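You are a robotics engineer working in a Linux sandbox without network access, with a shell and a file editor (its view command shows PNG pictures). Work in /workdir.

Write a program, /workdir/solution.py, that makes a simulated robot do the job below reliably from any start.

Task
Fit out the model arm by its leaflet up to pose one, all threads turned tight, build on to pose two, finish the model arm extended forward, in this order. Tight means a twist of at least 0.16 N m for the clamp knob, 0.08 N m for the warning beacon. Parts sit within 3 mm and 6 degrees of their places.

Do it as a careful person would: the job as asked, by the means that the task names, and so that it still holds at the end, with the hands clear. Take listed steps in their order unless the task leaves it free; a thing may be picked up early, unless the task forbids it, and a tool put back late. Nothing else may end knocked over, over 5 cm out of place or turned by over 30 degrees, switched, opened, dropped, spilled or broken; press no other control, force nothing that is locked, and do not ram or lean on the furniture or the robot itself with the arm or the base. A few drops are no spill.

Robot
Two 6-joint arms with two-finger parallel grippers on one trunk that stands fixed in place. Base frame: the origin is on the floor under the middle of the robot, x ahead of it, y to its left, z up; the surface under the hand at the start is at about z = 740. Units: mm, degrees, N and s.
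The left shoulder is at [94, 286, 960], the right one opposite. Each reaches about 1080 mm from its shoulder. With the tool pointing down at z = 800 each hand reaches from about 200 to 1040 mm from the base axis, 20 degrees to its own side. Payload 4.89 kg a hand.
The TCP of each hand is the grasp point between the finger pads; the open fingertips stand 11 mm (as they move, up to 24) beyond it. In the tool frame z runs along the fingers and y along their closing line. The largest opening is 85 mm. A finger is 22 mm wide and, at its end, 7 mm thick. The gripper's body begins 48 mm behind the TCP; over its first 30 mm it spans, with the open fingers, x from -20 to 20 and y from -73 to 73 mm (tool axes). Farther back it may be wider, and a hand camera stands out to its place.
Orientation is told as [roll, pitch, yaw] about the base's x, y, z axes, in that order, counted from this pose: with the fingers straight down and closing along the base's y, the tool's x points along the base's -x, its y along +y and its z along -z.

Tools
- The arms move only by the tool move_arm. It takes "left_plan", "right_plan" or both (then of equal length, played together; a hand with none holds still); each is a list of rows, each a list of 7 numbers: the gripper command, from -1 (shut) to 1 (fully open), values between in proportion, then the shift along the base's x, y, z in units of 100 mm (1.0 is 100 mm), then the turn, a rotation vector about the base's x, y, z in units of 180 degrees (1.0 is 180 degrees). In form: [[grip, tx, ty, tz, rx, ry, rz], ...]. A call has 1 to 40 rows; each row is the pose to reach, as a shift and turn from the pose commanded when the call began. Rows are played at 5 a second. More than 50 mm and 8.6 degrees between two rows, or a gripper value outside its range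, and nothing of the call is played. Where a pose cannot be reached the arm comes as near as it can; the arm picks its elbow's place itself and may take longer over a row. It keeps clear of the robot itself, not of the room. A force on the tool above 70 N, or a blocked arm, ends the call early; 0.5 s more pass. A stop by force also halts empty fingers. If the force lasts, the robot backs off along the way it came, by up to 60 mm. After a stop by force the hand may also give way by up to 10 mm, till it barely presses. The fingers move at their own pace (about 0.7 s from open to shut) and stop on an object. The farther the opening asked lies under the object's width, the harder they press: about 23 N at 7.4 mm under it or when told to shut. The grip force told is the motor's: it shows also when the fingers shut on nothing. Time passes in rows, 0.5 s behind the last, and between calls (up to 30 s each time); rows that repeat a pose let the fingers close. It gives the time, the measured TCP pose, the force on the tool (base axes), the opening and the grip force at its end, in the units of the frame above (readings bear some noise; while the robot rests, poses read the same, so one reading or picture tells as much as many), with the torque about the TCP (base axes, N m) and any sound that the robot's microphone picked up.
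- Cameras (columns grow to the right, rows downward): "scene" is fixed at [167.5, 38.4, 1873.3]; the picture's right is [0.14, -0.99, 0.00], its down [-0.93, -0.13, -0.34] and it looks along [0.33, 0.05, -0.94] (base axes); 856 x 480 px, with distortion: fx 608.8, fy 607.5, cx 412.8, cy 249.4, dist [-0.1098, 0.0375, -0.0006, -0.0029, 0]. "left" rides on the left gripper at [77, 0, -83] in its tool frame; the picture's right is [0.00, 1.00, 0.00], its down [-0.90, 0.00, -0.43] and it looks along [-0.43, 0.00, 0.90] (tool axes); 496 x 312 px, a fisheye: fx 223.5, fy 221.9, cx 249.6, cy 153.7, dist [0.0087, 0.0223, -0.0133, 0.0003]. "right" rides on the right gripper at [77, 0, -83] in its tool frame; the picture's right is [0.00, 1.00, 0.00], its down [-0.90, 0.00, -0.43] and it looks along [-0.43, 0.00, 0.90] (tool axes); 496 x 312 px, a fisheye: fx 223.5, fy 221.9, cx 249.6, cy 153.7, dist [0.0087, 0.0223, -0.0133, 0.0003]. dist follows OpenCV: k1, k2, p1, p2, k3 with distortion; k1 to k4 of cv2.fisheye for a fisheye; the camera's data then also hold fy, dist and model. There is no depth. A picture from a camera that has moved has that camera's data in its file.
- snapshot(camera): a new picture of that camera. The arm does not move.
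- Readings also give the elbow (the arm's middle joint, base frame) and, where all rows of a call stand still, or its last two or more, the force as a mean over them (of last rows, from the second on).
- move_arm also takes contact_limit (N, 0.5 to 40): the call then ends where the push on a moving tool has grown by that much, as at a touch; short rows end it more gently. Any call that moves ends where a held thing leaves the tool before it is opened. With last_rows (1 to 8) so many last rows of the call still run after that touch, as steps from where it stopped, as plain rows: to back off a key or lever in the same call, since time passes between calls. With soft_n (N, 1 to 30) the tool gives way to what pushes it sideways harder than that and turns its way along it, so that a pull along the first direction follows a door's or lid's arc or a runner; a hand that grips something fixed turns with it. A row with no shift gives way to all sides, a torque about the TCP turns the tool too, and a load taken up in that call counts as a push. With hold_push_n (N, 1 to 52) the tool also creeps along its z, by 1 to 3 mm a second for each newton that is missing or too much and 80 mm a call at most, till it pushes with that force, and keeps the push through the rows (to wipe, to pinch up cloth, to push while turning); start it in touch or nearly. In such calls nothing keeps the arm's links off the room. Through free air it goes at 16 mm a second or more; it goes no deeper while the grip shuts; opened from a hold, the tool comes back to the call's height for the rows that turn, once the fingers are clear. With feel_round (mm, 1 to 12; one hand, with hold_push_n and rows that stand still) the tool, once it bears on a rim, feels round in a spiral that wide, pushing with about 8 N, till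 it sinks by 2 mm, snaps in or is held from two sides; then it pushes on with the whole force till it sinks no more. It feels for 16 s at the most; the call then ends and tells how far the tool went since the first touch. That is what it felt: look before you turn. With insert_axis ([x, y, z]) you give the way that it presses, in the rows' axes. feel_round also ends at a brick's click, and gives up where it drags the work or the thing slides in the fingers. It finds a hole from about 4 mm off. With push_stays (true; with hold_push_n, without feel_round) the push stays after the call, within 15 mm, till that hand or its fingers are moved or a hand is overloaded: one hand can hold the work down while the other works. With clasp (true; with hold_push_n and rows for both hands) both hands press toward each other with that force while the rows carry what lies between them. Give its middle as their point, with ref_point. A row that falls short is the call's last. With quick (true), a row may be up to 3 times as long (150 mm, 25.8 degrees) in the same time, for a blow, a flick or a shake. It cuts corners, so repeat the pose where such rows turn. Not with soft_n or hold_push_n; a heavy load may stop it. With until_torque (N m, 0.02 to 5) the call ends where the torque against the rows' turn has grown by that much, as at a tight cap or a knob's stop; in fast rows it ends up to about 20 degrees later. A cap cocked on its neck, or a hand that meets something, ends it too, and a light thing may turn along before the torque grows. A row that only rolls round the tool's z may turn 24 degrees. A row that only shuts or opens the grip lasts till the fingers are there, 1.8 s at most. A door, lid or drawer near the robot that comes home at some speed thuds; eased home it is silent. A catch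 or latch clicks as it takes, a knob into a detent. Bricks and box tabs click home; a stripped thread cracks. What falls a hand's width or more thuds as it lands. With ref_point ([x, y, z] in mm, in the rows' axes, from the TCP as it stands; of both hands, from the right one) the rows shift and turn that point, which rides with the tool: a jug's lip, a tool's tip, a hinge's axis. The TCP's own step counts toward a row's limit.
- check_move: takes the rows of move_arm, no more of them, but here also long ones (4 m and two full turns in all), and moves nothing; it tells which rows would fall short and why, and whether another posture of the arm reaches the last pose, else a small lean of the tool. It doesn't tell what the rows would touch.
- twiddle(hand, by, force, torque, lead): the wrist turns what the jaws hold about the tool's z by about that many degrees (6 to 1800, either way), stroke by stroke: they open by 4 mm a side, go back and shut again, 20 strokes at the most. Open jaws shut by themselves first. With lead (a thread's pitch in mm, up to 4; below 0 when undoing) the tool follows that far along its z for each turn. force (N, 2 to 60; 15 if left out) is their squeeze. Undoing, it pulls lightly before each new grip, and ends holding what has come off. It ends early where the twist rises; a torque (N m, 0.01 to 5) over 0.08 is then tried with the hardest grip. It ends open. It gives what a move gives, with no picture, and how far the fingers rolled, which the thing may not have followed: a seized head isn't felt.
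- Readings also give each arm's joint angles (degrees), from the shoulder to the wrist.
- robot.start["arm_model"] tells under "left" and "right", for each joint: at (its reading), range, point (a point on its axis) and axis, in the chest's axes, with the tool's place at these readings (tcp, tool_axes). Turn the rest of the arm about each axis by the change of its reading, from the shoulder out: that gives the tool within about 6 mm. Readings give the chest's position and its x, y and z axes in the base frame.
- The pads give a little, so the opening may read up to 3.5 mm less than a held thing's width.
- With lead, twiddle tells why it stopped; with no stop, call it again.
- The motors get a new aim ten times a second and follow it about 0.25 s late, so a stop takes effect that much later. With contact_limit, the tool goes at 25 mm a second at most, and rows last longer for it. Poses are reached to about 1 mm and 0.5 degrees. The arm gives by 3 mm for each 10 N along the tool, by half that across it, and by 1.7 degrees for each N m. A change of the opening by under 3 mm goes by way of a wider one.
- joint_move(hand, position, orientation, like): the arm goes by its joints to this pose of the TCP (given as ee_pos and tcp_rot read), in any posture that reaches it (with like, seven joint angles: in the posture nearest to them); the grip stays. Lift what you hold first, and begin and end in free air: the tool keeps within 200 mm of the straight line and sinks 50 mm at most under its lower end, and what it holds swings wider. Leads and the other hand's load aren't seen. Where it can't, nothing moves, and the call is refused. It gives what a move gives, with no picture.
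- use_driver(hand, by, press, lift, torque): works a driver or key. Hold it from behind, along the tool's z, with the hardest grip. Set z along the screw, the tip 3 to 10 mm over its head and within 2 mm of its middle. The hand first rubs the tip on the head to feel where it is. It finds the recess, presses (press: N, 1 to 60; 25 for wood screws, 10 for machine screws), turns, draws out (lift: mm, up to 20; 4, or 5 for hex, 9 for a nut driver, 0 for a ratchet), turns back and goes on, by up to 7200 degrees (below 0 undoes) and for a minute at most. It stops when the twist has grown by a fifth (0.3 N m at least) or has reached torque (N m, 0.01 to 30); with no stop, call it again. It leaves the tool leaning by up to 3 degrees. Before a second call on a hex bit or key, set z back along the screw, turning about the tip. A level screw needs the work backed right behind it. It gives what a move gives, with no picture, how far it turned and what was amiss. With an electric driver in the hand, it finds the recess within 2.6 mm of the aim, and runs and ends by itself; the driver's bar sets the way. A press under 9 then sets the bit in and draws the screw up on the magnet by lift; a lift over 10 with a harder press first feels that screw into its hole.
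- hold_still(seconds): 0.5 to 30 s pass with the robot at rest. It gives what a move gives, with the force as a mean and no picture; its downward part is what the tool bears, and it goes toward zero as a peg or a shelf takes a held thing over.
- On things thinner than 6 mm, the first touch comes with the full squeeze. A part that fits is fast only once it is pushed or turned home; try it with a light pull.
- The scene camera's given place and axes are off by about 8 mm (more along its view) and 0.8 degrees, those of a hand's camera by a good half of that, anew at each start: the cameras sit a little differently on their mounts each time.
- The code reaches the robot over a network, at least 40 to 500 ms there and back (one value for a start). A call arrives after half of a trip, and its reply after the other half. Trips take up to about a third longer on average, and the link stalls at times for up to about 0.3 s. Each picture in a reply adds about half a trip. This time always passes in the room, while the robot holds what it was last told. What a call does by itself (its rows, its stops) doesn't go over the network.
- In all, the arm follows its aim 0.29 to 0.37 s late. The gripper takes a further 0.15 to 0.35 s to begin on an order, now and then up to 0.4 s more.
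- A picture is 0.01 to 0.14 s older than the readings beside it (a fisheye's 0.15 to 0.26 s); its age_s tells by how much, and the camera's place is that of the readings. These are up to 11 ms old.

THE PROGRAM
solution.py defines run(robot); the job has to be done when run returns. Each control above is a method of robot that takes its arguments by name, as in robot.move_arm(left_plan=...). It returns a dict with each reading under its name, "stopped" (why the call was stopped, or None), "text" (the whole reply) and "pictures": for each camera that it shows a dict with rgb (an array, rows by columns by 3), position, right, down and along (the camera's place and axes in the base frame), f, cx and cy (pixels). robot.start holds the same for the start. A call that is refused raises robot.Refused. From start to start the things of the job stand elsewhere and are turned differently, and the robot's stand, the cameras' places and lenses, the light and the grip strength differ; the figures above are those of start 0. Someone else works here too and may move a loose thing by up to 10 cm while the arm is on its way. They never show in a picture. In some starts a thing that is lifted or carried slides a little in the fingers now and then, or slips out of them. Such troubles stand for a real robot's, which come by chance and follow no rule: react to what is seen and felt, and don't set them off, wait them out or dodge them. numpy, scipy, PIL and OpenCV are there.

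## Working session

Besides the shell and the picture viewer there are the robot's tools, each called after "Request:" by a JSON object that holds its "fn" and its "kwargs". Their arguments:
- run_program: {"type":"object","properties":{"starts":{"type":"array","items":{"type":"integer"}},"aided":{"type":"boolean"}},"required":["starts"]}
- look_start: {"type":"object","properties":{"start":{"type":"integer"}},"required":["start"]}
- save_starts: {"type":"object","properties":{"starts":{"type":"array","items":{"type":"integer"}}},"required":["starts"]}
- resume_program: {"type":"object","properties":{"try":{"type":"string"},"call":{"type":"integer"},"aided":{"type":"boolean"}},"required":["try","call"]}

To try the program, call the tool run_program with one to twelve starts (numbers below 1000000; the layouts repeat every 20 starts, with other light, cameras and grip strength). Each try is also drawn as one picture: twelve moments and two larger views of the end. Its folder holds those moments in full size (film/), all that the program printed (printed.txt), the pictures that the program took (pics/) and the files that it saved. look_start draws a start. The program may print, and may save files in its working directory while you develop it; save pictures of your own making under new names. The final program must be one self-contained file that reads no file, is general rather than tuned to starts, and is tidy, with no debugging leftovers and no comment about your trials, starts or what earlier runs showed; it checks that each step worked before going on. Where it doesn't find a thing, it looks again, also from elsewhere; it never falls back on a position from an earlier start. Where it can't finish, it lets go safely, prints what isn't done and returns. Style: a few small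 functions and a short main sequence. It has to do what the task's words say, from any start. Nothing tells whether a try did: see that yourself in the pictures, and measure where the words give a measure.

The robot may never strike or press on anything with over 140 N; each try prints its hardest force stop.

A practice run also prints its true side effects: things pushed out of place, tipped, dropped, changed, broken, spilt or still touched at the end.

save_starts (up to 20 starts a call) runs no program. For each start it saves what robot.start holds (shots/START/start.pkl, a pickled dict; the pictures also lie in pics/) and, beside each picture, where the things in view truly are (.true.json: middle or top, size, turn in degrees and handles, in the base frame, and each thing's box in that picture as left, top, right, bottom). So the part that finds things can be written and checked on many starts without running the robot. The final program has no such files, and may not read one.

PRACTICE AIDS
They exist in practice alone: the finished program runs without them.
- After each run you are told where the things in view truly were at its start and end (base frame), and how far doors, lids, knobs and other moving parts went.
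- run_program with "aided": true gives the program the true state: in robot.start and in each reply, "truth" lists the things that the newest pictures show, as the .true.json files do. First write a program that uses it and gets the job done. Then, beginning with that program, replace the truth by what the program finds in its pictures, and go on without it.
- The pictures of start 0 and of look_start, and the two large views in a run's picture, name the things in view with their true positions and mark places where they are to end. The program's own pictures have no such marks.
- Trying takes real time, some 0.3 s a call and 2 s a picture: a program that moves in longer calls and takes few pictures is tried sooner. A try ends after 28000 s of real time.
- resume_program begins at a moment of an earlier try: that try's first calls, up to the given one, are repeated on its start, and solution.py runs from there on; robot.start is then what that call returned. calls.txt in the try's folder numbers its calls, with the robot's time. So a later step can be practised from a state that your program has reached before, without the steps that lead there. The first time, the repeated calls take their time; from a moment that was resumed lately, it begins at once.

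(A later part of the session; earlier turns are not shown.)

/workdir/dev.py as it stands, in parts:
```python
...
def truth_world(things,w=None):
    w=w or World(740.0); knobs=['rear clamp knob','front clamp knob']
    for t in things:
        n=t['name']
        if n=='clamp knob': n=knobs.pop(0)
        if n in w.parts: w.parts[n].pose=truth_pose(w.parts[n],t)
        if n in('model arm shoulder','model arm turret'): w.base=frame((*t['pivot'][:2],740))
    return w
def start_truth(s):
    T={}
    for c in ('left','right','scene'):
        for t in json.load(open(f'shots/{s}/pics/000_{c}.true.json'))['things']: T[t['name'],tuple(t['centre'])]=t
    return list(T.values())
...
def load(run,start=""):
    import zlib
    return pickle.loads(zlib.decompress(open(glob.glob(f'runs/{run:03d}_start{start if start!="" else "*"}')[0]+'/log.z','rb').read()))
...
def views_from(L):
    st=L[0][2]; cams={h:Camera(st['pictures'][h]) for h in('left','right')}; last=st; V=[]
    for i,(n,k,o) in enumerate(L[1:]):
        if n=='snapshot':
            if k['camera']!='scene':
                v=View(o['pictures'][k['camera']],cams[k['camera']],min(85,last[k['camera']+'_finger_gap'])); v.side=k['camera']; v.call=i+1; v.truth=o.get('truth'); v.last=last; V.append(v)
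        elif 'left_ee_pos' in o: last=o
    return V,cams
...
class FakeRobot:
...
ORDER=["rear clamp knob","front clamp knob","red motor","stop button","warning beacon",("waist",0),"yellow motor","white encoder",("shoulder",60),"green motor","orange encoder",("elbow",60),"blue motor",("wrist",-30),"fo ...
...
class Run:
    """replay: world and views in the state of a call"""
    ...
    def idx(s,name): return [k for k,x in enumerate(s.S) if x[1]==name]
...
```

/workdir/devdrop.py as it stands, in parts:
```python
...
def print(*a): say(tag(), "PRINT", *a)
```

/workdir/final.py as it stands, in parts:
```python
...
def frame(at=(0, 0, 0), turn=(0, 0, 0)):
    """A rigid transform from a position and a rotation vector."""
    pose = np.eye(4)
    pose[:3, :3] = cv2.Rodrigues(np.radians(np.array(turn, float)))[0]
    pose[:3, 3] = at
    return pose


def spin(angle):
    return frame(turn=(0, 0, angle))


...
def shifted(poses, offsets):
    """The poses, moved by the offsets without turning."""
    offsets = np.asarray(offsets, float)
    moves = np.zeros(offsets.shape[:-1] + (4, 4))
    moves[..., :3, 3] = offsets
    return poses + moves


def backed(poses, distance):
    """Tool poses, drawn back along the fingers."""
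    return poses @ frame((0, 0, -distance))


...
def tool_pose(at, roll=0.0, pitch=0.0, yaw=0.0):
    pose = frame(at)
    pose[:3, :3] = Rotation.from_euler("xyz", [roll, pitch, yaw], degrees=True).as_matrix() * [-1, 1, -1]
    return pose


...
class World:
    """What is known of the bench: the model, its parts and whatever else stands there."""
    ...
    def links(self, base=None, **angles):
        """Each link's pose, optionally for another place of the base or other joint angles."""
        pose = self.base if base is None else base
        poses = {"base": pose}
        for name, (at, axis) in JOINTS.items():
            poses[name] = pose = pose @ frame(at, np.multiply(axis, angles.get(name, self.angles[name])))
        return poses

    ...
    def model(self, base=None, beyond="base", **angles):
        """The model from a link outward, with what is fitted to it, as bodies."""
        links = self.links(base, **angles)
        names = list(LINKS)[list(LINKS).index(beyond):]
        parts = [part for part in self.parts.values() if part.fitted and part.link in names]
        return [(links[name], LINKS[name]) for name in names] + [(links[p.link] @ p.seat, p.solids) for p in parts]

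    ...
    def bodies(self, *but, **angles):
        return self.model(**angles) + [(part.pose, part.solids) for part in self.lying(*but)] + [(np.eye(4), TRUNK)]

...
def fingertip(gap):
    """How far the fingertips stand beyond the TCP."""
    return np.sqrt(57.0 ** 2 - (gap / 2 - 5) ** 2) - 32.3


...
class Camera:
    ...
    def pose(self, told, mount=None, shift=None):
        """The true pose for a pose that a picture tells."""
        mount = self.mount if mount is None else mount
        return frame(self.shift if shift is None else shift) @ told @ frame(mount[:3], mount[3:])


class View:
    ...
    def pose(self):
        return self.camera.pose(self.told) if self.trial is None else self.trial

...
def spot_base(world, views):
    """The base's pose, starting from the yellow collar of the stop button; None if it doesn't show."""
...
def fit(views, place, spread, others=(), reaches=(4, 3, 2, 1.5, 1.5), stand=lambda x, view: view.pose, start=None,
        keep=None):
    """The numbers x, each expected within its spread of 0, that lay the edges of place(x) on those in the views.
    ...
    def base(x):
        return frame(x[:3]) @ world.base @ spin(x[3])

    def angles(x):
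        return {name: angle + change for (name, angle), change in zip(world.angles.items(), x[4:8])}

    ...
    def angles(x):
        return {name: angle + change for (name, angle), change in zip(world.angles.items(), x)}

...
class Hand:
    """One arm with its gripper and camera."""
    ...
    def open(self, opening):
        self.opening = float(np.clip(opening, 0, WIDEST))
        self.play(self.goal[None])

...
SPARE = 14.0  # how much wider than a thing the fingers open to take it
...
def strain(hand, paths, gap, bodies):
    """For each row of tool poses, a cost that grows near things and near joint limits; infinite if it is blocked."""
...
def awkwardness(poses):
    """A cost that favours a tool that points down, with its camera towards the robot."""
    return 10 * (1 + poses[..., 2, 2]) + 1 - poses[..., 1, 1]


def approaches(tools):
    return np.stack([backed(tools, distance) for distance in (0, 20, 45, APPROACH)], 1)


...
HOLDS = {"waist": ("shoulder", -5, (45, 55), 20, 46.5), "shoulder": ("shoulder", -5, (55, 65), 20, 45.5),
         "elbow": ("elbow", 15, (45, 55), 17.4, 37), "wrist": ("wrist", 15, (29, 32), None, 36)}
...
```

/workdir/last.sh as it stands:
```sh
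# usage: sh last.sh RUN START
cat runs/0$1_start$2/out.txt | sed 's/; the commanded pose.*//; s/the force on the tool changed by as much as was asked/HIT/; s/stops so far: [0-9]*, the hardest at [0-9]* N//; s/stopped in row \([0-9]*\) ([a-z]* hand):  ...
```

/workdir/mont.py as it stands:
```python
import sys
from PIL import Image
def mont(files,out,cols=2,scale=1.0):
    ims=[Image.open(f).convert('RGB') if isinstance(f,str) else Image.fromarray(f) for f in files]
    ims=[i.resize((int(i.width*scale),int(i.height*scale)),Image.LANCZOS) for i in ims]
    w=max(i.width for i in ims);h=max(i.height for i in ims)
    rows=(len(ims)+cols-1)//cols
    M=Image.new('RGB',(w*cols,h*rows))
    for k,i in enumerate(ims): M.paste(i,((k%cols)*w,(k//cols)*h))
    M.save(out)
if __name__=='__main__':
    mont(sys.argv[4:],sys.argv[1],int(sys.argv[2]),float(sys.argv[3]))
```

```bash
cd /workdir; sh last.sh 19 5 | awk '$1>=150 && $1<=275' | cut -c1-130; echo; sh last.sh 19 16 | awk '$1>=575 && $1<=720' | cut -c1-190
```

```text
 152 290 l rel [0.7 0.7 2.1] F [1.2 0.3 -0.5] gap 27.2 r6 the held thing left the tool
 156 301 l rel [1.4 -1.3 0.9] F [1.6 -1.8 0.1] gap 27.0 r7 the held thing left the tool
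 161 323 l twiddle rel [1.4 1.2 -0.2] F [0 -0.5 -0.2] gap 41.7 rolled: 115.0 strokes: 2
 163 343 l twiddle rel [1 0.4 1.3] F [0.7 0.7 0.6] gap 42.0 rolled: 77.0 strokes: 3 TIGHT
 171 355 joints 0.81 [-30.1 -0.7 -0.2 0.3] true [-30 0 0 -0]
 171 355 seated rear clamp knob 0.33 err [-1 -1.2 0.2] y-88 t0
 174 361 loose True yaw 90 err [-0.4 -1.4 0.1] y72 t180
 179 370 loose True yaw 90 err [-0.3 -1.4 0.1] y72 t180
 181 373 take == front clamp knob left [0 0 0] gap 27.0
 191 388 seat 2 d [0.4 0.4 0.3] 0.0
 194 390 held [-0 -0 120] d [-0.1 -0 0.5] -0.0 err [-0.4 -0.3 -0.1] y-168 t180 SLID [-0.1 -0.5 0.3] 180
 196 396 l 6.5 rel [0.9 -1 12.1] F [0.8 -0.6 1.2] gap 27.0 r12 HIT
 198 401 l 6.5 rel [0.3 1 12.2] F [0.4 0.4 1.7] gap 27.0 r14 HIT
 200 405 l 6.5 rel [-0.4 0.3 11.8] F [-0.6 -0.7 1.6] gap 27.0 r11 HIT
 202 410 l 6.5 rel [-0.7 0.5 12] F [0.6 0.5 1.9] gap 27.0 r12 HIT
 204 414 l 6.5 rel [-1.2 -0.5 12.1] F [-0.2 0 0.8] gap 27.0 r14 HIT
 206 419 l 6.5 rel [0.2 -1.7 11.8] F [1.7 0.5 0.5] gap 27.0 r13 HIT
 208 424 l 6.5 rel [1 -1.1 12.1] F [0.3 0.4 0.4] gap 27.0 r13 HIT
 210 428 l 6.5 rel [0.8 1.1 12] F [0.8 0.5 1.3] gap 27.0 r14 HIT
 212 431 PRINT Trying again: the front clamp knob does not go on.
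 215 437 held [-0 -0 -0] d [-0.2 -0 0.4] -0.0 err [0.6 -1.9 -0.4] y72 t180 SLID [0.4 1.8 -0] 180
 217 444 l 3 rel [-234.1 108.4 -9.4] F [-0.6 0.4 -0.2] gap 27.0 r7 HIT
 225 454 joints 0.77 [-30.5 -0.7 -0.2 0.3] true [-30 0 0 -0]
 228 459 loose True yaw 90 err [-0.9 -1.7 0.1] y73 t180
 233 468 loose True yaw 90 err [-0.8 -1.7 0.1] y73 t180
 235 472 take == front clamp knob left [-0 0 -0] gap 27.2
 245 486 seat 2 d [0.4 0.3 0.5] 0.0
 248 489 held [0 0 120] d [-0.9 -0.1 -0.3] -0.0 err [-1 -0.2 -0.2] y-165 t180 SLID [-0.6 -1 -0.5] 180
 250 495 l 6.5 rel [-0.4 -0.4 11.8] F [-0.2 -0.7 0.6] gap 26.9 r12 HIT
 252 499 l 6.5 rel [0.6 -0.2 11.7] F [0.1 -0.2 0.1] gap 26.9 r13 HIT
 254 505 l 6.5 rel [-1.1 1.1 11.7] F [-1.5 -0.4 0.7] gap 26.9 r16 HIT
 256 510 l 6.5 rel [-2.3 1.1 11.7] F [-0.4 -1.1 0.4] gap 26.9 r14 HIT
 258 514 l 6.5 rel [-2.4 -2.1 11.7] F [-0.3 0.3 -0.2] gap 26.9 r14 HIT
 260 520 l 6.5 rel [-0.7 -1.6 11.6] F [0.5 0.1 -0.6] gap 26.9 r15 HIT
 262 524 l 6.5 rel [1.3 -2.2 11.8] F [0.8 0.2 0.3] gap 26.9 r14 HIT
 264 529 l 6.5 rel [2.3 -0.4 11.7] F [0.6 0.1 1.1] gap 26.9 r13 HIT
 266 534 l 6.5 rel [1.4 0.3 11.8] F [0.6 0.7 0.6] gap 26.9 r14 HIT
 268 539 l 6.5 rel [1.1 1.8 11.8] F [0.1 0.5 1.1] gap 26.9 r16 HIT
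 270 542 PRINT Trying again: the front clamp knob does not go on.
 273 548 held [-0 -0 0] d [-0.3 -0 0.3] -0.0 err [0.6 -1.2 -1] y75 t180 SLID [0.3 1.2 -0.7] 180
 275 555 l 3 rel [-234.6 106.5 -9.5] F [0.5 0.4 -0.7] gap 26.9 r9 HIT

 584 1104 joints 0.67 [-7 0.2 4.4 0.2] true [-23.3 0.2 -0.2 -0.3]
 584 1104 choose_hold == waist 0 right [0.85 0.4 -0.34] [-10.08 -2.37 57.04]
 597 1125 joints 0.67 [-7.2 0 4.7 0.2] true [-23.8 0.3 -0.2 -0.3]
 597 1125 choose_hold == waist 0 right [0.85 0.4 -0.34] [-10.08 -2.37 57.04]
 610 1146 joints 0.67 [-8.4 0.5 3.9 0.2] true [-24.5 0.4 -0.2 -0.3]
 610 1146 choose_hold == waist 0 left [0.85 -0.4 -0.34] [-10.08 2.37 57.04]
 624 1174 joints 0.76 [-7.9 0.5 0.7 0.2] true [-24.1 0.4 -0.2 -0.3]
 624 1174 choose_hold == waist 0 left [0.85 -0.4 -0.34] [-10.08 2.37 57.04]
 637 1196 joints 0.77 [-8.7 0.8 0 0.2] true [-24.1 0.5 -0.2 -0.3]
 637 1196 choose_hold == waist 0 left [0.85 -0.4 -0.34] [-10.08 2.37 57.04]
 650 1218 joints 0.77 [-9 0.7 0.1 0.2] true [-23.8 0.5 -0.2 -0.3]
 650 1218 choose_hold == waist 0 left [0.85 -0.4 -0.34] [-10.08 2.37 57.04]
 663 1239 joints 0.76 [-8.9 0.8 0 0.2] true [-23.6 0.5 -0.2 -0.3]
 663 1239 choose_hold == waist 0 left [0.85 -0.4 -0.34] [-10.08 2.37 57.04]
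 676 1262 joints 0.76 [-8.7 0.9 0 0.2] true [-23.4 0.6 -0.2 -0.3]
 676 1262 SKIP ('waist', 0)
 676 1262 choose_hold == waist -30.0 left [0.85 0.4 -0.34] [-10.08 -2.37 57.04]
 689 1284 joints 0.88 [-46.1 0.6 -0.3 0.2] true [-46.1 0.6 -0.2 -0.3]
 689 1284 choose_hold == waist -30.0 left [0.85 0.4 -0.34] [-10.08 -2.37 57.04]
 702 1305 joints 0.88 [-37.9 0.7 -0.4 0.2] true [-37.8 0.6 -0.2 -0.3]
 702 1305 choose_hold == waist -30.0 left [0.85 0.4 -0.34] [-10.08 -2.37 57.04]
 715 1326 joints 0.87 [-29.4 0.7 -0.1 0.2] true [-29.4 0.7 -0.2 -0.3]
 718 1331 loose True yaw -127 err [1.2 -0.6 1] y-127 t90
```

```bash
cd /workdir; sh last.sh 19 16 | awk '$1>=485 && $1<=584' | cut -c1-190; grep -h -A2 "choose_hold == waist" runs/01[6789]*/out.txt | grep -v "^--" | cut -c1-150 | awk '/choose_hold/{h=$7" "$8" "$9" "$10} /measure_joints/{print h, $4,$5,$6,"true",$(NF-3),$(NF-2)}' | sort | uniq -c | sort -k2 | head -50
```

```text
 486 902 l 6.5 rel [0.1 0.3 6.2] F [0.8 -0.4 1.8] gap 26.3 r10 HIT
 489 908 l 6.5 rel [-0.3 -0.1 6.5] F [-0.3 0.1 4.5] gap 26.3 
 492 914 l 6.5 rel [0 -0.3 6.5] F [-0.5 0.1 0.1] gap 26.3 r13 HIT
 495 920 l 6.5 rel [0.6 0.1 6.8] F [-1 -0.3 0.2] gap 26.3 r11 HIT
 498 927 l 6.5 rel [0.2 0.5 6.9] F [-0.2 -0.9 0.6] gap 26.3 r14 HIT
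 501 934 l 6.5 rel [-0.2 0.2 6.8] F [0.5 -1.7 3.1] gap 26.3 
 504 940 l 6.5 rel [-0.5 0.1 7] F [-0.7 0.1 4.3] gap 26.3 
 507 945 l 6.5 rel [-0.1 -0.1 6.8] F [0.3 0.4 0.2] gap 26.3 r14 HIT
 510 950 PRINT Trying again: the warning beacon does not go on.
 513 954 held [-0 -0 -0] d [0 0 0.4] 0.0 err [0.8 -0.8 2.2] y-171 t0 SLID [0.9 0.8 2.5] 0
 515 960 l 3 rel [-304 -88.4 -18.4] F [-0.7 -0.1 0.5] gap 26.3 r5 HIT
 523 970 joints 0.87 [-30.2 0.2 -0.7 0.2] true [-30.1 0 -0.2 -0.3]
 526 975 loose True yaw 90 err [1 -0.3 0.9] y-171 t0
 531 983 loose True yaw 90 err [1.2 -0.4 1] y-171 t0
 533 986 take == warning beacon left [0 -0 0] gap 27.5
 543 997 seat 2 d [-0.3 0.2 0.1] 0.0
 546 1000 held [0 -0 -30] d [0.1 -0.1 0.6] -0.1 err [0.6 -0.3 0.8] y159 t1 
 548 1005 l 6.5 rel [0.3 0.2 5.5] F [0.2 0.5 0.5] gap 26.3 r11 HIT
 549 1007 l 3 rel [0.3 0.2 5.5] F [0.7 0.6 -0.2] gap 26.3 r4 HIT
 562 1066 l twiddle rel [1.4 -0.7 0.7] F [-0.2 -0.8 0] gap 40.7 rolled: 1.0 strokes: 2 TIGHT
 570 1075 joints 0.88 [-30 0.1 -0.7 0.2] true [-30.1 0 -0.2 -0.3]
 570 1075 seated warning beacon -0.33 err [0.9 -0.4 0] y161 t0
 570 1075 choose_hold == waist 0 right [0.85 0.4 -0.34] [-10.08 -2.37 57.04]
 584 1104 joints 0.67 [-7 0.2 4.4 0.2] true [-23.3 0.2 -0.2 -0.3]
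 584 1104 choose_hold == waist 0 right [0.85 0.4 -0.34] [-10.08 -2.37 57.04]
      1 left [ 0.85 -0.4 0.76 [-7.9 0.5 true [-24.1 0.4
      1 left [ 0.85 -0.4 0.76 [-8.7 0.9 true [-23.4 0.6
      1 left [ 0.85 -0.4 0.76 [-8.9 0.8 true [-23.6 0.5
      1 left [ 0.85 -0.4 0.77 [-8.7 0.8 true [-24.1 0.5
      1 left [ 0.85 -0.4 0.77 [-9. 0.7 true [-23.8 0.5
      1 left [ 0.85 0.4 0.87 [-29.4 0.7 true [-29.4 0.7
      1 left [ 0.85 0.4 0.88 [-37.9 0.7 true [-37.8 0.6
      1 left [ 0.85 0.4 0.88 [-46.1 0.6 true [-46.1 0.6
      1 right [ 0.85 0.4 0.67 [-7. 0.2 true [-23.3 0.2
      1 right [ 0.85 0.4 0.67 [-7.2 0. true [-23.8 0.3
      1 right [ 0.85 0.4 0.67 [-8.4 0.5 true [-24.5 0.4
      1 right [ 0.85 0.4 0.82 [-0. -0.1 true -0.1 -0.
      1 right [ 0.85 0.4 0.83 [ 0.3 true 0. -0.
      1 right [ 0.85 0.4 0.85 [ 0. true 0. -0.
      1 right [ 0.85 0.4 0.85 [-0. 0.1 true 0. 0.
      1 right [ 0.85 0.4 0.86 [-0.1 -0. true -0.1 0.
      1 right [ 0.85 0.4 0.86 [-2.4 -0.1 true -0. -0.
      1 right [ 0.85 0.4 0.88 [ 0. true 0. 0.
      1 right [ 0.85 0.4 0.88 [ 0.1 true -0.1 -0.
      1 right [ 0.85 0.4 0.88 [ 0.2 true 0. -0.
      1 right [ 0.85 0.4 0.88 [-0. -0.3 true -0.3 -0.
      1 right [ 0.85 0.4 0.88 [-0.2 -0.3 true -0.2 -0.
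      1 right [ 0.85 0.4 0.89 [ 0. true -0.1 0.
      1 right [ 0.85 0.4 0.89 [ 0. true -0.2 -0.
      1 right [ 0.85 0.4 0.89 [ 0. true 0. -0.
      1 right [ 0.85 0.4 0.89 [ 0.1 true 0. -0.
      1 right [ 0.85 0.4 0.89 [-0.1 -0.1 true 0. -0.
      1 right [ 0.85 0.4 0.89 [-0.1 -2.6 true -2.4 6.1
      1 right [ 0.85 0.4 0.89 [-0.2 -0.1 true 0. 0.
      1 right [ 0.85 0.4 0.90 [ 0. true 0. 0.
      1 right [ 0.85 0.4 0.90 [ 0.1 true -0.1 -0.
      1 right [ 0.85 0.4 0.90 [-0.2 -0.1 true 0. -0.
      1 right [ 0.85 0.4 0.90 [-0.5 0. true 0. -0.
      1 right [ 0.85 0.4 0.90 [-2.5 -0. true 0. -0.
```

```bash
cd /workdir; cat > t.py <<'E'
from dev import *
for run,s in((19,16),(19,15)):
    R=Run(run,s); n0=R.S[R.idx('turn_joint')[0]][0]
    for i in range(n0+1,n0+16):
        n,k,o=R.L[i]
        if n=='move_arm':
            h='left' if 'left_plan' in k else 'right'
            T=[(t['name'][10:],t['now']) for t in o.get('truth',[]) if 'now' in t]
            print(i,h,len(k[h+'_plan']),np.array(o[h+'_ee_pos']),np.array(o[h+'_tcp_rot']),'F',np.array(o[h+'_wrist_force']),np.array(o[h+'_wrist_torque']),'gap',o[h+'_finger_gap'],o[h+'_gripper_force'],(o['stopped'] or '')[:60],T)
    print()
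E
python3 t.py; for n in beacon knob; do echo $n; grep -h -A8 "take == .*$n" runs/01[6789]*/out.txt | grep -B1 "call [lr] 3 rel" | grep "call [lr] 6.5" | sed 's/.*rel \[//; s/\].*//' | awk '{print $3}' | sort -n | tr '\n' ' '; echo; done
```

```text
56 left 1 [754.8 242.  843.4] [0.1 9.9 0.4] F [0.4 0.3 0.1] [ 0.   -0.01  0.02] gap 50.5 0.0  [('shoulder', 0.0), ('turret', -0.0), ('elbow', 0.0)]
57 left 14 [ 666.6  129.5 1076.8] [ 10.4 -57.2 -13.5] F [1.2 0.1 0.5] [ 0.    0.04 -0.01] gap 50.5 0.0  [('wrist', -0.0), ('elbow', 0.0), ('shoulder', 0.0), ('turret', -0.0)]
58 left 3 [ 728.5  123.5 1039.4] [ 10.4 -57.2 -13.5] F [0.7 0.8 0.1] [-0.01 -0.01  0.01] gap 50.5 0.1  [('wrist', -0.0), ('elbow', 0.0), ('shoulder', 0.0), ('turret', -0.0)]
59 left 1 [ 727.1  122.5 1040.9] [ 10.2 -57.3 -13.5] F [ 2.8 -2.2 -0.3] [-0.03 -0.04 -0.07] gap 36.4 21.8  [('wrist', -0.0), ('elbow', -0.3), ('shoulder', -0.0), ('turret', 0.0)]
60 left 5 [ 729.9  127.7 1040.8] [ -6.5 -53.    0.6] F [ 8.9 -4.6  0.3] [ 0.09 -0.09  0.04] gap 35.9 21.9  [('wrist', -8.9), ('elbow', -0.4), ('shoulder', -0.0), ('turret', 0.0)]
61 left 1 [ 726.9  129.5 1042.5] [ -6.6 -52.9   0.7] F [ 0.  -0.9  0.1] [ 0.06  0.02 -0.01] gap 50.5 0.0  [('wrist', -9.0), ('elbow', -0.4), ('shoulder', -0.0), ('turret', 0.0)]
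62 left 3 [ 671.2  137.9 1085.3] [ -6.6 -52.9   0.7] F [-0.1 -0.4  0.2] [0.01 0.02 0.03] gap 50.5 0.1  [('wrist', -9.0), ('elbow', -0.4), ('shoulder', -0.0), ('turret', 0.0)]
63 left 7 [ 716.   134.1 1123.1] [ -0.1 -10.3   0.2] F [-0.1  0.1 -0.5] [-0.03 -0.01 -0.01] gap 50.5 0.2  [('wrist', -9.0), ('elbow', -0.4), ('shoulder', -0.0), ('turret', 0.0)]
66 left 7 [ 642.   133.4 1092.1] [  0.1 -50.1   0. ] F [0.6 0.8 0.8] [0.   0.   0.03] gap 50.5 0.0  [('wrist', -9.0), ('elbow', -0.4), ('shoulder', -0.0), ('turret', 0.0)]
69 left 1 [ 641.2  133.8 1092. ] [  0.1 -50.    0. ] F [-0.2  0.1 -0.6] [ 0.   -0.01 -0.01] gap 50.5 0.0  [('wrist', -9.0), ('elbow', -0.4), ('shoulder', -0.0), ('turret', 0.0)]
70 left 3 [ 673.8  140.  1085.3] [-11.8 -50.9   4.1] F [ 0.3 -0.1  0.1] [ 0.02  0.02 -0.03] gap 50.5 0.1  [('wrist', -9.0), ('elbow', -0.4), ('shoulder', -0.0), ('turret', 0.0)]

433 left 15 [ 429.1  499.2 1118.9] [ 0.   0.  -0.1] F [-0.5 -0.5  0.5] [-0.01  0.02  0.  ] gap 36.5 0.0  []
434 right 1 [ 428.8 -500.2 1120.4] [-0.2  0.2  0.3] F [ 0.  -0.5 -0.7] [-0.03 -0.01 -0.01] gap 65.0 0.1  []
435 right 17 [693.4  38.6 911.5] [ -0.6 -69.6  -4.6] F [-0.4 -1.  -0.2] [-0.05  0.03  0.  ] gap 65.0 0.1  [('shoulder', 0.0), ('elbow', 0.0), ('turret', -0.0), ('wrist', -0.0)]
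436 right 3 [759.3  32.5 887.6] [ -1.5 -70.   -3.8] F [ 0.4  0.5 -0.3] [ 0.    0.01 -0.01] gap 65.0 0.0  [('shoulder', 0.0), ('elbow', 0.0), ('turret', -0.0), ('wrist', -0.0)]
437 right 1 [759.8  33.4 887.6] [ -0.5 -69.6  -4.3] F [ 0.6  0.9 -0.2] [-0.01  0.06 -0.34] gap 50.8 39.9  [('shoulder', 0.0), ('elbow', 0.0), ('turret', -0.2), ('wrist', 0.0)]
438 right 12 [759.5  27.8 887.5] [ -0.6 -70.1  26.3] F [-0.9  0.3  0.5] [ 0.   -0.04 -0.6 ] gap 50.8 39.8  [('shoulder', -0.0), ('elbow', -0.0), ('turret', 30.0), ('wrist', -0.0)]
439 right 1 [759.5  27.9 887.5] [ -0.6 -70.1  27.6] F [ 0.3 -0.4 -0.6] [ 0.03 -0.01  0.04] gap 64.9 0.1  [('shoulder', -0.0), ('elbow', -0.0), ('turret', 30.0), ('wrist', -0.0)]
440 right 3 [701.   -2.8 911.1] [ -1.  -69.9  28. ] F [ 0.6 -0.3  0.1] [-0.01  0.01  0.02] gap 64.9 0.1  [('shoulder', -0.0), ('elbow', -0.0), ('turret', 30.0), ('wrist', -0.0)]
441 right 9 [720.1  29.8 978.5] [ -0.2 -20.1   0.3] F [-0.2 -0.5  0.1] [-0.02  0.05  0.03] gap 64.9 0.0  [('elbow', -0.0), ('wrist', -0.0), ('shoulder', -0.0), ('turret', 30.0)]
444 right 6 [689.6  29.6 918.2] [ -0.2 -49.7   0.4] F [ 0.7  0.1 -0.1] [-0.01  0.02  0.01] gap 64.9 0.1  [('shoulder', -0.0), ('elbow', -0.0), ('turret', 30.0), ('wrist', -0.0)]
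447 right 17 [ 428.3 -501.8 1120.1] [ 0.  -0.1  0.2] F [ 0.   0.4 -0.7] [-0.02 -0.01  0.01] gap 64.9 0.0  []

beacon
3.7 4.3 4.5 4.7 4.7 4.8 4.9 5. 5. 5.1 5.4 5.5 5.5 
knob
7.1 7.4 7.4 7.4 7.6 7.6 7.6 7.7 7.8 7.8 7.8 7.8 7.9 8. 8. 8. 8.1 8.3 8.4 8.5 8.5 8.6 8.8 9.3 
```

```bash
cd /workdir; sh last.sh 19 16 | head -8 | cut -c1-260; cat > t.py <<'E'
from dev import *
R=Run(19,16)
for i in list(range(571,579))+list(range(585,592)):
    n,k,o=R.L[i]
    if n=='move_arm':
        h='left' if 'left_plan' in k else 'right'
        T=[(t['name'][10:],t['now']) for t in o.get('truth',[]) if 'now' in t]
        print(i,h,len(k[h+'_plan']),np.array(o[h+'_ee_pos']),np.array(o[h+'_tcp_rot']),'F',np.array(o[h+'_wrist_force']),np.array(o[h+'_wrist_torque']),'gap',o[h+'_finger_gap'],o[h+'_gripper_force'],(o['stopped'] or '')[:60],[t for t in T if t[0]=='turret'])
E
python3 t.py; grep -h calibrate runs/01[89]*/out.txt | sed 's/array//g; s/  */ /g' | cut -c1-85
```

```text
 30 38 spot_parts rea:572,212,t0 fro:500,442,t0 red:437,63,t0 sto:727,-192,t0 war:638,454,t0 yel:618,294,t90 whi:507,45,t0 gre:598,156,t90 ora:757,-133,t0 blu:623,-15,t90 for:626,-85,t0 mod:751,-65,t0
 55 80 calibrate 0.80 [720.92 129.61 740.53] [-29.84 0.14 -3.13 9.14] [array([2.07, 0.38, 5.14, -0.02, -0.09, -0.56]), array([2.46, -1.64, 3.46, 0.06, -0.47, 0])] [1.4 -0.83 1.41]
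 55 80 choose_hold == wrist 0.0 left [0.74 0.35 -0.57] [8.91 -2.84 36.7]
 68 104 joints 0.93 [-30.2 0.2 -0.8 -7.8] true [-30 -0 -0.4 -9]
 68 104 choose_hold == wrist 0.0 left [0.74 0.35 -0.57] [8.91 -2.84 36.7]
 81 125 joints 0.92 [-30.3 0.3 -0.7 0.2] true [-30.1 0 -0.2 -0.3]
 84 130 loose True yaw 90 err [1.5 -0.3 0.4] y-18 t0
 89 139 loose True yaw 90 err [1.7 -0.3 0.4] y-18 t0
571 left 12 [ 427.9  500.4 1118.9] [-0.1  0.   0. ] F [ 0.1  0.4 -0.6] [ 0.01 -0.03 -0.05] gap 36.9 0.1  []
572 right 1 [ 429.  -499.1 1119.1] [-0.1  0.2  0. ] F [-0.2 -0.7 -0.3] [ 0.   -0.01  0.01] gap 64.3 0.0  []
573 right 19 [641.2 140.5 909.7] [  0.2 -69.7  -5.2] F [ 0.  -0.1  0.6] [ 0.01  0.05 -0.01] gap 64.3 0.0  [('turret', -0.1)]
574 right 3 [709.7 132.9 885.4] [  0.1 -69.7  -5.1] F [ 0.3 -0.1 -0.2] [0.   0.01 0.01] gap 64.3 0.0  [('turret', -0.1)]
575 right 1 [709.4 133.1 886.5] [  0.8 -70.2  -5.8] F [-0.5 -0.4 -0.4] [-0.04 -0.01 -0.15] gap 51.0 21.7  [('turret', -0.1)]
576 right 12 [708.  128.2 887.1] [ -0.3 -70.1  27.1] F [-1.7  1.6 -0.5] [-0.01 -0.02  0.15] gap 45.0 18.8  [('turret', 6.7)]
577 right 1 [710.  126.3 886.5] [ -0.3 -70.1  26.6] F [ 1.7 -0.4  0.2] [0.   0.01 0.02] gap 64.7 0.0  [('turret', 6.7)]
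578 right 3 [651.4  98.  907.7] [ -0.2 -70.1  26.6] F [-0.2  0.3  0.2] [-0.01 -0.02  0.02] gap 64.7 0.0  [('turret', 6.7)]
585 right 1 [640.1 130.5 917.9] [  0.1 -49.8   0. ] F [0.6 0.7 0.7] [0.   0.01 0.02] gap 64.7 0.1  [('turret', 6.7)]
586 right 5 [645.3 109.4 911.5] [  0.1 -70.1  17.8] F [0.5 0.  0. ] [ 0.04 -0.01 -0.06] gap 64.7 0.0  [('turret', 6.7)]
587 right 3 [710.7 128.  887.7] [  0.1 -70.1  17.7] F [-0.4  0.7  0.6] [0.03 0.   0.04] gap 64.7 0.1  [('turret', 6.7)]
588 right 1 [708.1 129.6 887.3] [  1.3 -69.9  17.2] F [-1.6  2.   1.1] [-0.03  0.05  0.11] gap 48.1 21.7  [('turret', 6.3)]
589 right 4 [708.6 128.5 887.5] [  0.3 -70.   26.4] F [-0.3  3.9  1.1] [-0.05 -0.01  0.25] gap 44.8 19.2  [('turret', 6.2)]
590 right 1 [709.1 127.8 886.1] [  0.2 -70.   26.1] F [ 0.6 -0.5  0.2] [0.01 0.   0.01] gap 64.4 0.1  [('turret', 6.2)]
591 right 3 [650.3  96.9 907.8] [  0.2 -70.   26.1] F [ 0.1 -0.4  0.6] [0.01 0.02 0.  ] gap 64.4 0.1  [('turret', 6.2)]
 55 81 calibrate 0.88 [670.58 129.68 739.85] [-30.01 0.09 -0.08 -0.14] [([ 0.01, -0.2
 55 101 calibrate 0.87 [768.92 80.11 740.23] [-30.12 -0.11 -0.02 0.46] [([ 6.2 , 3.5 
 55 76 calibrate 0.88 [669.87 80.96 740.34] [-30.14 -0.06 -0.01 0.19] [([-0.59, -2.03
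 55 79 calibrate 0.86 [770.25 129.49 740.67] [-30.08 -0.04 -0.07 0.31] [([ 1.46, 0.73
 55 106 calibrate 0.86 [669.19 -20.8 740.42] [-30.15 0.01 -0.13 -0.1 ] [([-4.54, 2.98
 55 91 calibrate 0.87 [719.31 81.12 740.63] [-30.03 -0.04 0.04 0.23] [([ 1.34, 2.18, 
 55 84 calibrate 0.87 [770.2 30.55 740.11] [-29.96 0.08 -0.18 0.28] [([ 1.49, -1.36, 
 55 78 calibrate 0.89 [668.57 79.96 740.86] [-30.12 -0.05 -0.01 -0.08] [([ 1.58, 2.41
 55 89 calibrate 0.86 [669.28 79.19 740.31] [-30.1 0. -0.1 0.22] [([ 1.58, -0.95, 4.0
 55 90 calibrate 0.88 [818.58 -69.15 740.12] [-29.93 0.04 -0.07 0.21] [([ 0.25, -3.35
 55 87 calibrate 0.87 [768.86 -20.26 740.38] [-30.02 0.02 -0.01 0.5 ] [([ 2.53, -2.32
 55 96 calibrate 0.86 [670.8 79.02 740.31] [-30.03 -0.04 -0.07 0.45] [([ 1.38, 4.2 , 
 55 100 calibrate 0.87 [768.97 80.04 740.13] [-30.08 -0.12 0.02 0.31] [([ 6.4 , 3.59,
 55 76 calibrate 0.87 [669.74 80.96 740.03] [-30.17 -0.11 0.11 0.09] [([-0.59, -2.24,
 55 84 calibrate 0.87 [770.24 30.64 739.84] [-30.16 -0.11 -0. 0.03] [([ 1.62, -1.5 , 
 55 85 calibrate 0.87 [771.11 30.41 740.33] [-30.05 -0.1 -0.04 -0.1 ] [([ 4.19, -4.91
 55 80 calibrate 0.80 [720.92 129.61 740.53] [-29.84 0.14 -3.13 9.14] [([ 2.07, 0.38,
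 55 90 calibrate 0.84 [668.98 31.01 740.46] [-29.87 -0.03 0.02 -0.13] [([-0.31, 3.07,
 55 77 calibrate 0.84 [668.65 -20.03 740.42] [-30.13 -0.09 -0.06 0.22] [([-4.8 , 2.04
 55 88 calibrate 0.85 [670.17 29.62 739.96] [-30.04 -0.05 0.08 0.02] [([-2.07, 1. , -
 55 79 calibrate 0.88 [668.5 79.82 740.48] [-30.17 -0.07 0.03 0.12] [([ 1.21, 2.06, 1
 55 87 calibrate 0.85 [669.17 78.87 740.24] [-30.09 0. -0.17 0.29] [([ 1.28, -0.92, 4
 55 91 calibrate 0.88 [818.79 -69.05 739.77] [-30.06 -0.01 -0.14 0.3 ] [([ 0.28, -3.7
 55 96 calibrate 0.86 [670.66 78.73 740.41] [-30.12 -0.08 -0.07 0.42] [([ 1.17, 4.41,
```

```bash
cd /workdir; grep -h -A3 "take == rear" runs/019*/out.txt >/dev/null; cat > t.py <<'E'
from dev import *
for s in range(0,20):
    st=pickle.load(open(f'shots/{s}/start.pkl','rb')); w=truth_world(start_truth(s))
    H=[Hand(FakeRobot(st),h,w) for h in('left','right')]
    for n in ORDER[:5]: w.parts[n].fitted=True
    joint,angle='waist',0
    link, middle, distances, thickness, breadth = HOLDS[joint]
    stages = [{joint: stage} for stage in np.linspace(w.angles[joint], angle, 5)]
    row=[]
    for hand in H:
      for skew in (-90,-45,-35,0,10,25,90):
        width = np.dot(abs(spin(skew)[1, :2]), (thickness, breadth))
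        holds = np.array([spin(skew) @ tool_pose((0, 0, distance), 0, lean - 90) @ spin(flip)
                          for distance in distances for lean in (0, 10, 20, 35) for flip in (0, 180)])
        holds = shifted(backed(holds, fingertip(width) - 15), (middle, 0, 0))
        costs = np.zeros(len(holds))
        for stage in stages:
            tools = w.links(**stage)[link] @ holds
            paths = approaches(tools) if stage in (stages[0], stages[-1]) else tools[:, None]
            costs += (strain(hand, paths, width + SPARE, w.bodies(**stage)) + 0.3 * awkwardness(tools)) / len(stages)
        row.append('%5.1f'%costs.min())
      row.append('|')
    print('%2d'%s,w.base[:2,3],*row)
E
python3 t.py
```

```text
 0 [670. 130.]   inf   8.7   8.5  11.2   9.2   8.6   inf |   inf   inf   inf  11.9   9.4   8.6   inf |
 1 [770.  80.]   inf   8.4   8.3  11.2   9.2   8.6   inf |   inf   inf   inf  11.6   9.3   8.4   inf |
 2 [720. -20.]   inf   8.1   8.1  11.2   9.2   8.8   inf |   inf   inf  10.1  11.5   9.2   8.4   inf |
 3 [670.  80.]   inf   8.4   8.3  11.2   9.2   8.7   inf |   inf   inf   inf  11.8   9.4   8.5   inf |
 4 [770. -20.]   inf   8.1   8.1  11.2   9.2   8.8   inf |   inf   inf  10.0  11.4   9.2   8.4   inf |
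 5 [670.  80.]   inf   8.4   8.3  11.2   9.2   8.7   inf |   inf   inf   inf  11.8   9.4   8.5   inf |
 6 [720.  30.]   inf   8.3   8.2  11.2   9.2   8.8   inf |   inf   inf  10.1  11.6   9.3   8.4   inf |
 7 [820. -70.]   inf   8.1   8.1  11.2   9.2   8.8   inf |   inf   inf   9.8  11.3   9.2   8.4   inf |
 8 [770. -20.]   inf   8.1   8.1  11.2   9.2   8.8   inf |   inf   inf  10.0  11.4   9.2   8.4   inf |
 9 [670.  80.]   inf   8.4   8.3  11.2   9.2   8.7   inf |   inf   inf   inf  11.8   9.4   8.5   inf |
10 [670.  80.]   inf   8.4   8.3  11.2   9.2   8.7   inf |   inf   inf   inf  11.8   9.4   8.5   inf |
11 [770. 130.]   inf   8.7   8.4  11.2   9.2   8.6   inf |   inf   inf   inf  11.7   9.3   8.4   inf |
12 [670. -20.]   inf   8.1   8.1  11.2   9.2   8.9   inf |   inf   inf  10.1  11.6   9.2   8.5   inf |
13 [720.  80.]   inf   8.4   8.3  11.2   9.2   8.7   inf |   inf   inf   inf  11.7   9.3   8.4   inf |
14 [770.  30.]   inf   8.3   8.2  11.2   9.2   8.7   inf |   inf   inf   inf  11.5   9.2   8.4   inf |
15 [770.  30.]   inf   8.3   8.2  11.2   9.2   8.7   inf |   inf   inf   inf  11.5   9.2   8.4   inf |
16 [720. 130.]   inf   8.7   8.4  11.2   9.2   8.6   inf |   inf   inf   inf  11.8   9.4   8.5   inf |
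17 [670.  30.]   inf   8.3   8.2  11.2   9.2   8.8   inf |   inf   inf  10.2  11.7   9.3   8.4   inf |
18 [670. -20.]   inf   8.1   8.1  11.2   9.2   8.9   inf |   inf   inf  10.1  11.6   9.2   8.4   inf |
19 [670.  30.]   inf   8.3   8.2  11.2   9.2   8.8   inf |   inf   inf  10.2  11.7   9.3   8.4   inf |
```

```bash
cd /workdir; cat > t.py <<'E'
from dev import *
import sys, final
from multiprocessing import Pool
def cal(world, views, reaches, js):
    cameras = list(dict.fromkeys(view.camera for view in views))
    base=lambda x: frame(x[:3]) @ world.base @ spin(x[3])
    angles=lambda x: {name: angle + change for (name, angle), change in zip(world.angles.items(), x[4:8])}
    def mounting(x, camera):
        index = cameras.index(camera)
        return x[11 + 6 * index:17 + 6 * index], x[8:11] * index
    spread = [15, 15, 3, 5]+[js]*4 + [0.7] * 3 + [3, 3, 7, 0.4, 0.4, 0.4] * 2
    x, share = fit(views, lambda x: world.model(base(x), **angles(x)), spread, reaches=reaches,
                   stand=lambda x, view: view.camera.pose(view.told, *mounting(x, view.camera)),
                   start=np.r_[np.zeros(8), cameras[1].shift, cameras[0].mount, cameras[1].mount])
    world.base, world.angles = base(x), angles(x)
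    for camera in cameras: camera.mount, camera.shift = mounting(x, camera)
    return share
def one(a):
    run,s=a; L=load(run,s); out=f'{run} {s:2d}'
    g=max(o[h+'_gripper_force'] for _,_,o in L[1:] if 'left_ee_pos' in o for h in('left','right')); out+=f' grip {g:.0f}'
    for js in (3,0.01):
        V,cams=views_from(L[:56]); w=World(740.); w.base=spot_base(w,V[:8])
        cal(w,V[:8],(6,4,3,2),js); a1=np.array(list(w.angles.values())).round(0)
        sh=cal(w,V[:16],(4,3,2,1.5,1.5),3 if js==3 else 1)
        out+=f' | {a1 if js==3 else ""} {sh:.2f} {w.base[:3,3].round(1)} {np.array(list(w.angles.values())).round(1)}'
    return out
with Pool(2) as p:
    for o in p.imap(one,[(19,s) for s in (1,3,5,7,9,10,14,15,16,17,18,19)]+[(18,s) for s in (0,8,11,12,13)]+[(17,s) for s in(2,4,6)]): print(o)
E
OMP_NUM_THREADS=1 python3 t.py | sed 's/  */ /g'
```

```text
19 1 grip 44 | [-30. -0. -0. 0.] 0.87 [769. 80. 740.1] [-30.1 -0.1 0. 0.3] | 0.87 [769. 80. 740.1] [-30.1 -0.1 0. 0.2]
19 3 grip 35 | [-30. -0. 0. -0.] 0.88 [668.5 79.8 740.5] [-30.2 -0.1 0. 0.1] | 0.88 [668.5 79.8 740.5] [-30.2 -0.1 0. 0.1]
19 5 grip 35 | [-30. -0. 0. -0.] 0.85 [669.2 78.9 740.2] [-30.1 0. -0.2 0.3] | 0.86 [669.2 78.9 740.2] [-30.1 0. -0.2 0.2]
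19 7 grip 32 | [-30. -0. -0. 0.] 0.88 [818.8 -69. 739.8] [-30.1 -0. -0.1 0.3] | 0.88 [818.8 -69. 739.8] [-30.1 -0. -0.1 0.2]
19 9 grip 31 | [-30. -0. 0. 0.] 0.86 [670.7 78.7 740.4] [-30.1 -0.1 -0.1 0.4] | 0.86 [670.7 78.7 740.4] [-30.1 -0.1 -0.1 0.3]
19 10 grip 43 | [-30. -0. 0. -0.] 0.87 [669.7 81. 740. ] [-30.2 -0.1 0.1 0.1] | 0.87 [669.7 81. 740. ] [-30.2 -0.1 0.1 0.1]
19 14 grip 26 | [-30. -0. 0. -1.] 0.87 [770.2 30.6 739.8] [-30.2 -0.1 -0. 0. ] | 0.87 [770.2 30.6 739.8] [-30.2 -0.1 -0. 0.1]
19 15 grip 41 | [-30. -0. -0. -0.] 0.87 [771.1 30.4 740.3] [-30. -0.1 -0. -0.1] | 0.87 [771.1 30.4 740.3] [-30. -0.1 -0. -0. ]
19 16 grip 23 | [-30. 0. -4. 4.] 0.80 [720.9 129.6 740.5] [-29.8 0.1 -3.1 9.1] | 0.85 [721. 129.7 740.6] [-29.9 0.1 -0.1 0.1]
19 17 grip 29 | [-29. -0. 0. -0.] 0.84 [669. 31. 740.5] [-29.9 -0. 0. -0.1] | 0.84 [669. 31. 740.5] [-29.9 -0. 0. -0.1]
19 18 grip 42 | [-30. -0. 0. -0.] 0.84 [668.6 -20. 740.4] [-30.1 -0.1 -0.1 0.2] | 0.84 [668.7 -20. 740.4] [-30.1 -0.1 -0.1 0.2]
19 19 grip 29 | [-30. -0. 0. 0.] 0.85 [670.2 29.6 740. ] [-30. -0.1 0.1 0. ] | 0.85 [670.2 29.6 740. ] [-30. -0.1 0.1 0. ]
18 0 grip 24 | [-30. -0. -0. 0.] 0.88 [670.6 129.7 739.8] [-30. 0.1 -0.1 -0.1] | 0.88 [670.6 129.7 739.8] [-30. 0.1 -0.1 -0.1]
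18 8 grip 34 | [-30. -0. 0. 0.] 0.87 [768.9 -20.3 740.4] [-30. 0. -0. 0.5] | 0.87 [768.9 -20.3 740.4] [-30. 0. 0. 0.3]
18 11 grip 39 | [-30. -0. 0. 0.] 0.86 [770.3 129.5 740.7] [-30.1 -0. -0.1 0.3] | 0.86 [770.3 129.5 740.7] [-30.1 -0. -0.1 0.2]
18 12 grip 26 | [-30. -0. -0. -0.] 0.86 [669.2 -20.8 740.4] [-30.2 0. -0.1 -0.1] | 0.86 [669.2 -20.8 740.4] [-30.1 -0. -0.1 -0.1]
18 13 grip 46 | [-30. -0. 0. 0.] 0.87 [719.3 81.1 740.6] [-30. -0. 0. 0.2] | 0.87 [719.3 81.1 740.6] [-30. -0. 0. 0.2]
17 2 grip 37 | [-30. -0. -0. -0.] 0.83 [719.9 -19.9 739.2] [-30. -0.1 0. 0.3] | 0.83 [719.9 -19.9 739.2] [-30. -0.1 0. 0.2]
17 4 grip 28 | [-30. 0. -0. -0.] 0.85 [769.5 -19.5 740.4] [-30.3 0. -0.1 0.4] | 0.85 [769.5 -19.5 740.4] [-30.3 0. -0. 0.3]
17 6 grip 42 | [-30. -0. 0. -0.] 0.86 [718.9 30.1 739.1] [-29.9 -0.1 0.1 0.1] | 0.86 [718.9 30.1 739.1] [-29.9 -0.1 0.1 0.1]
```

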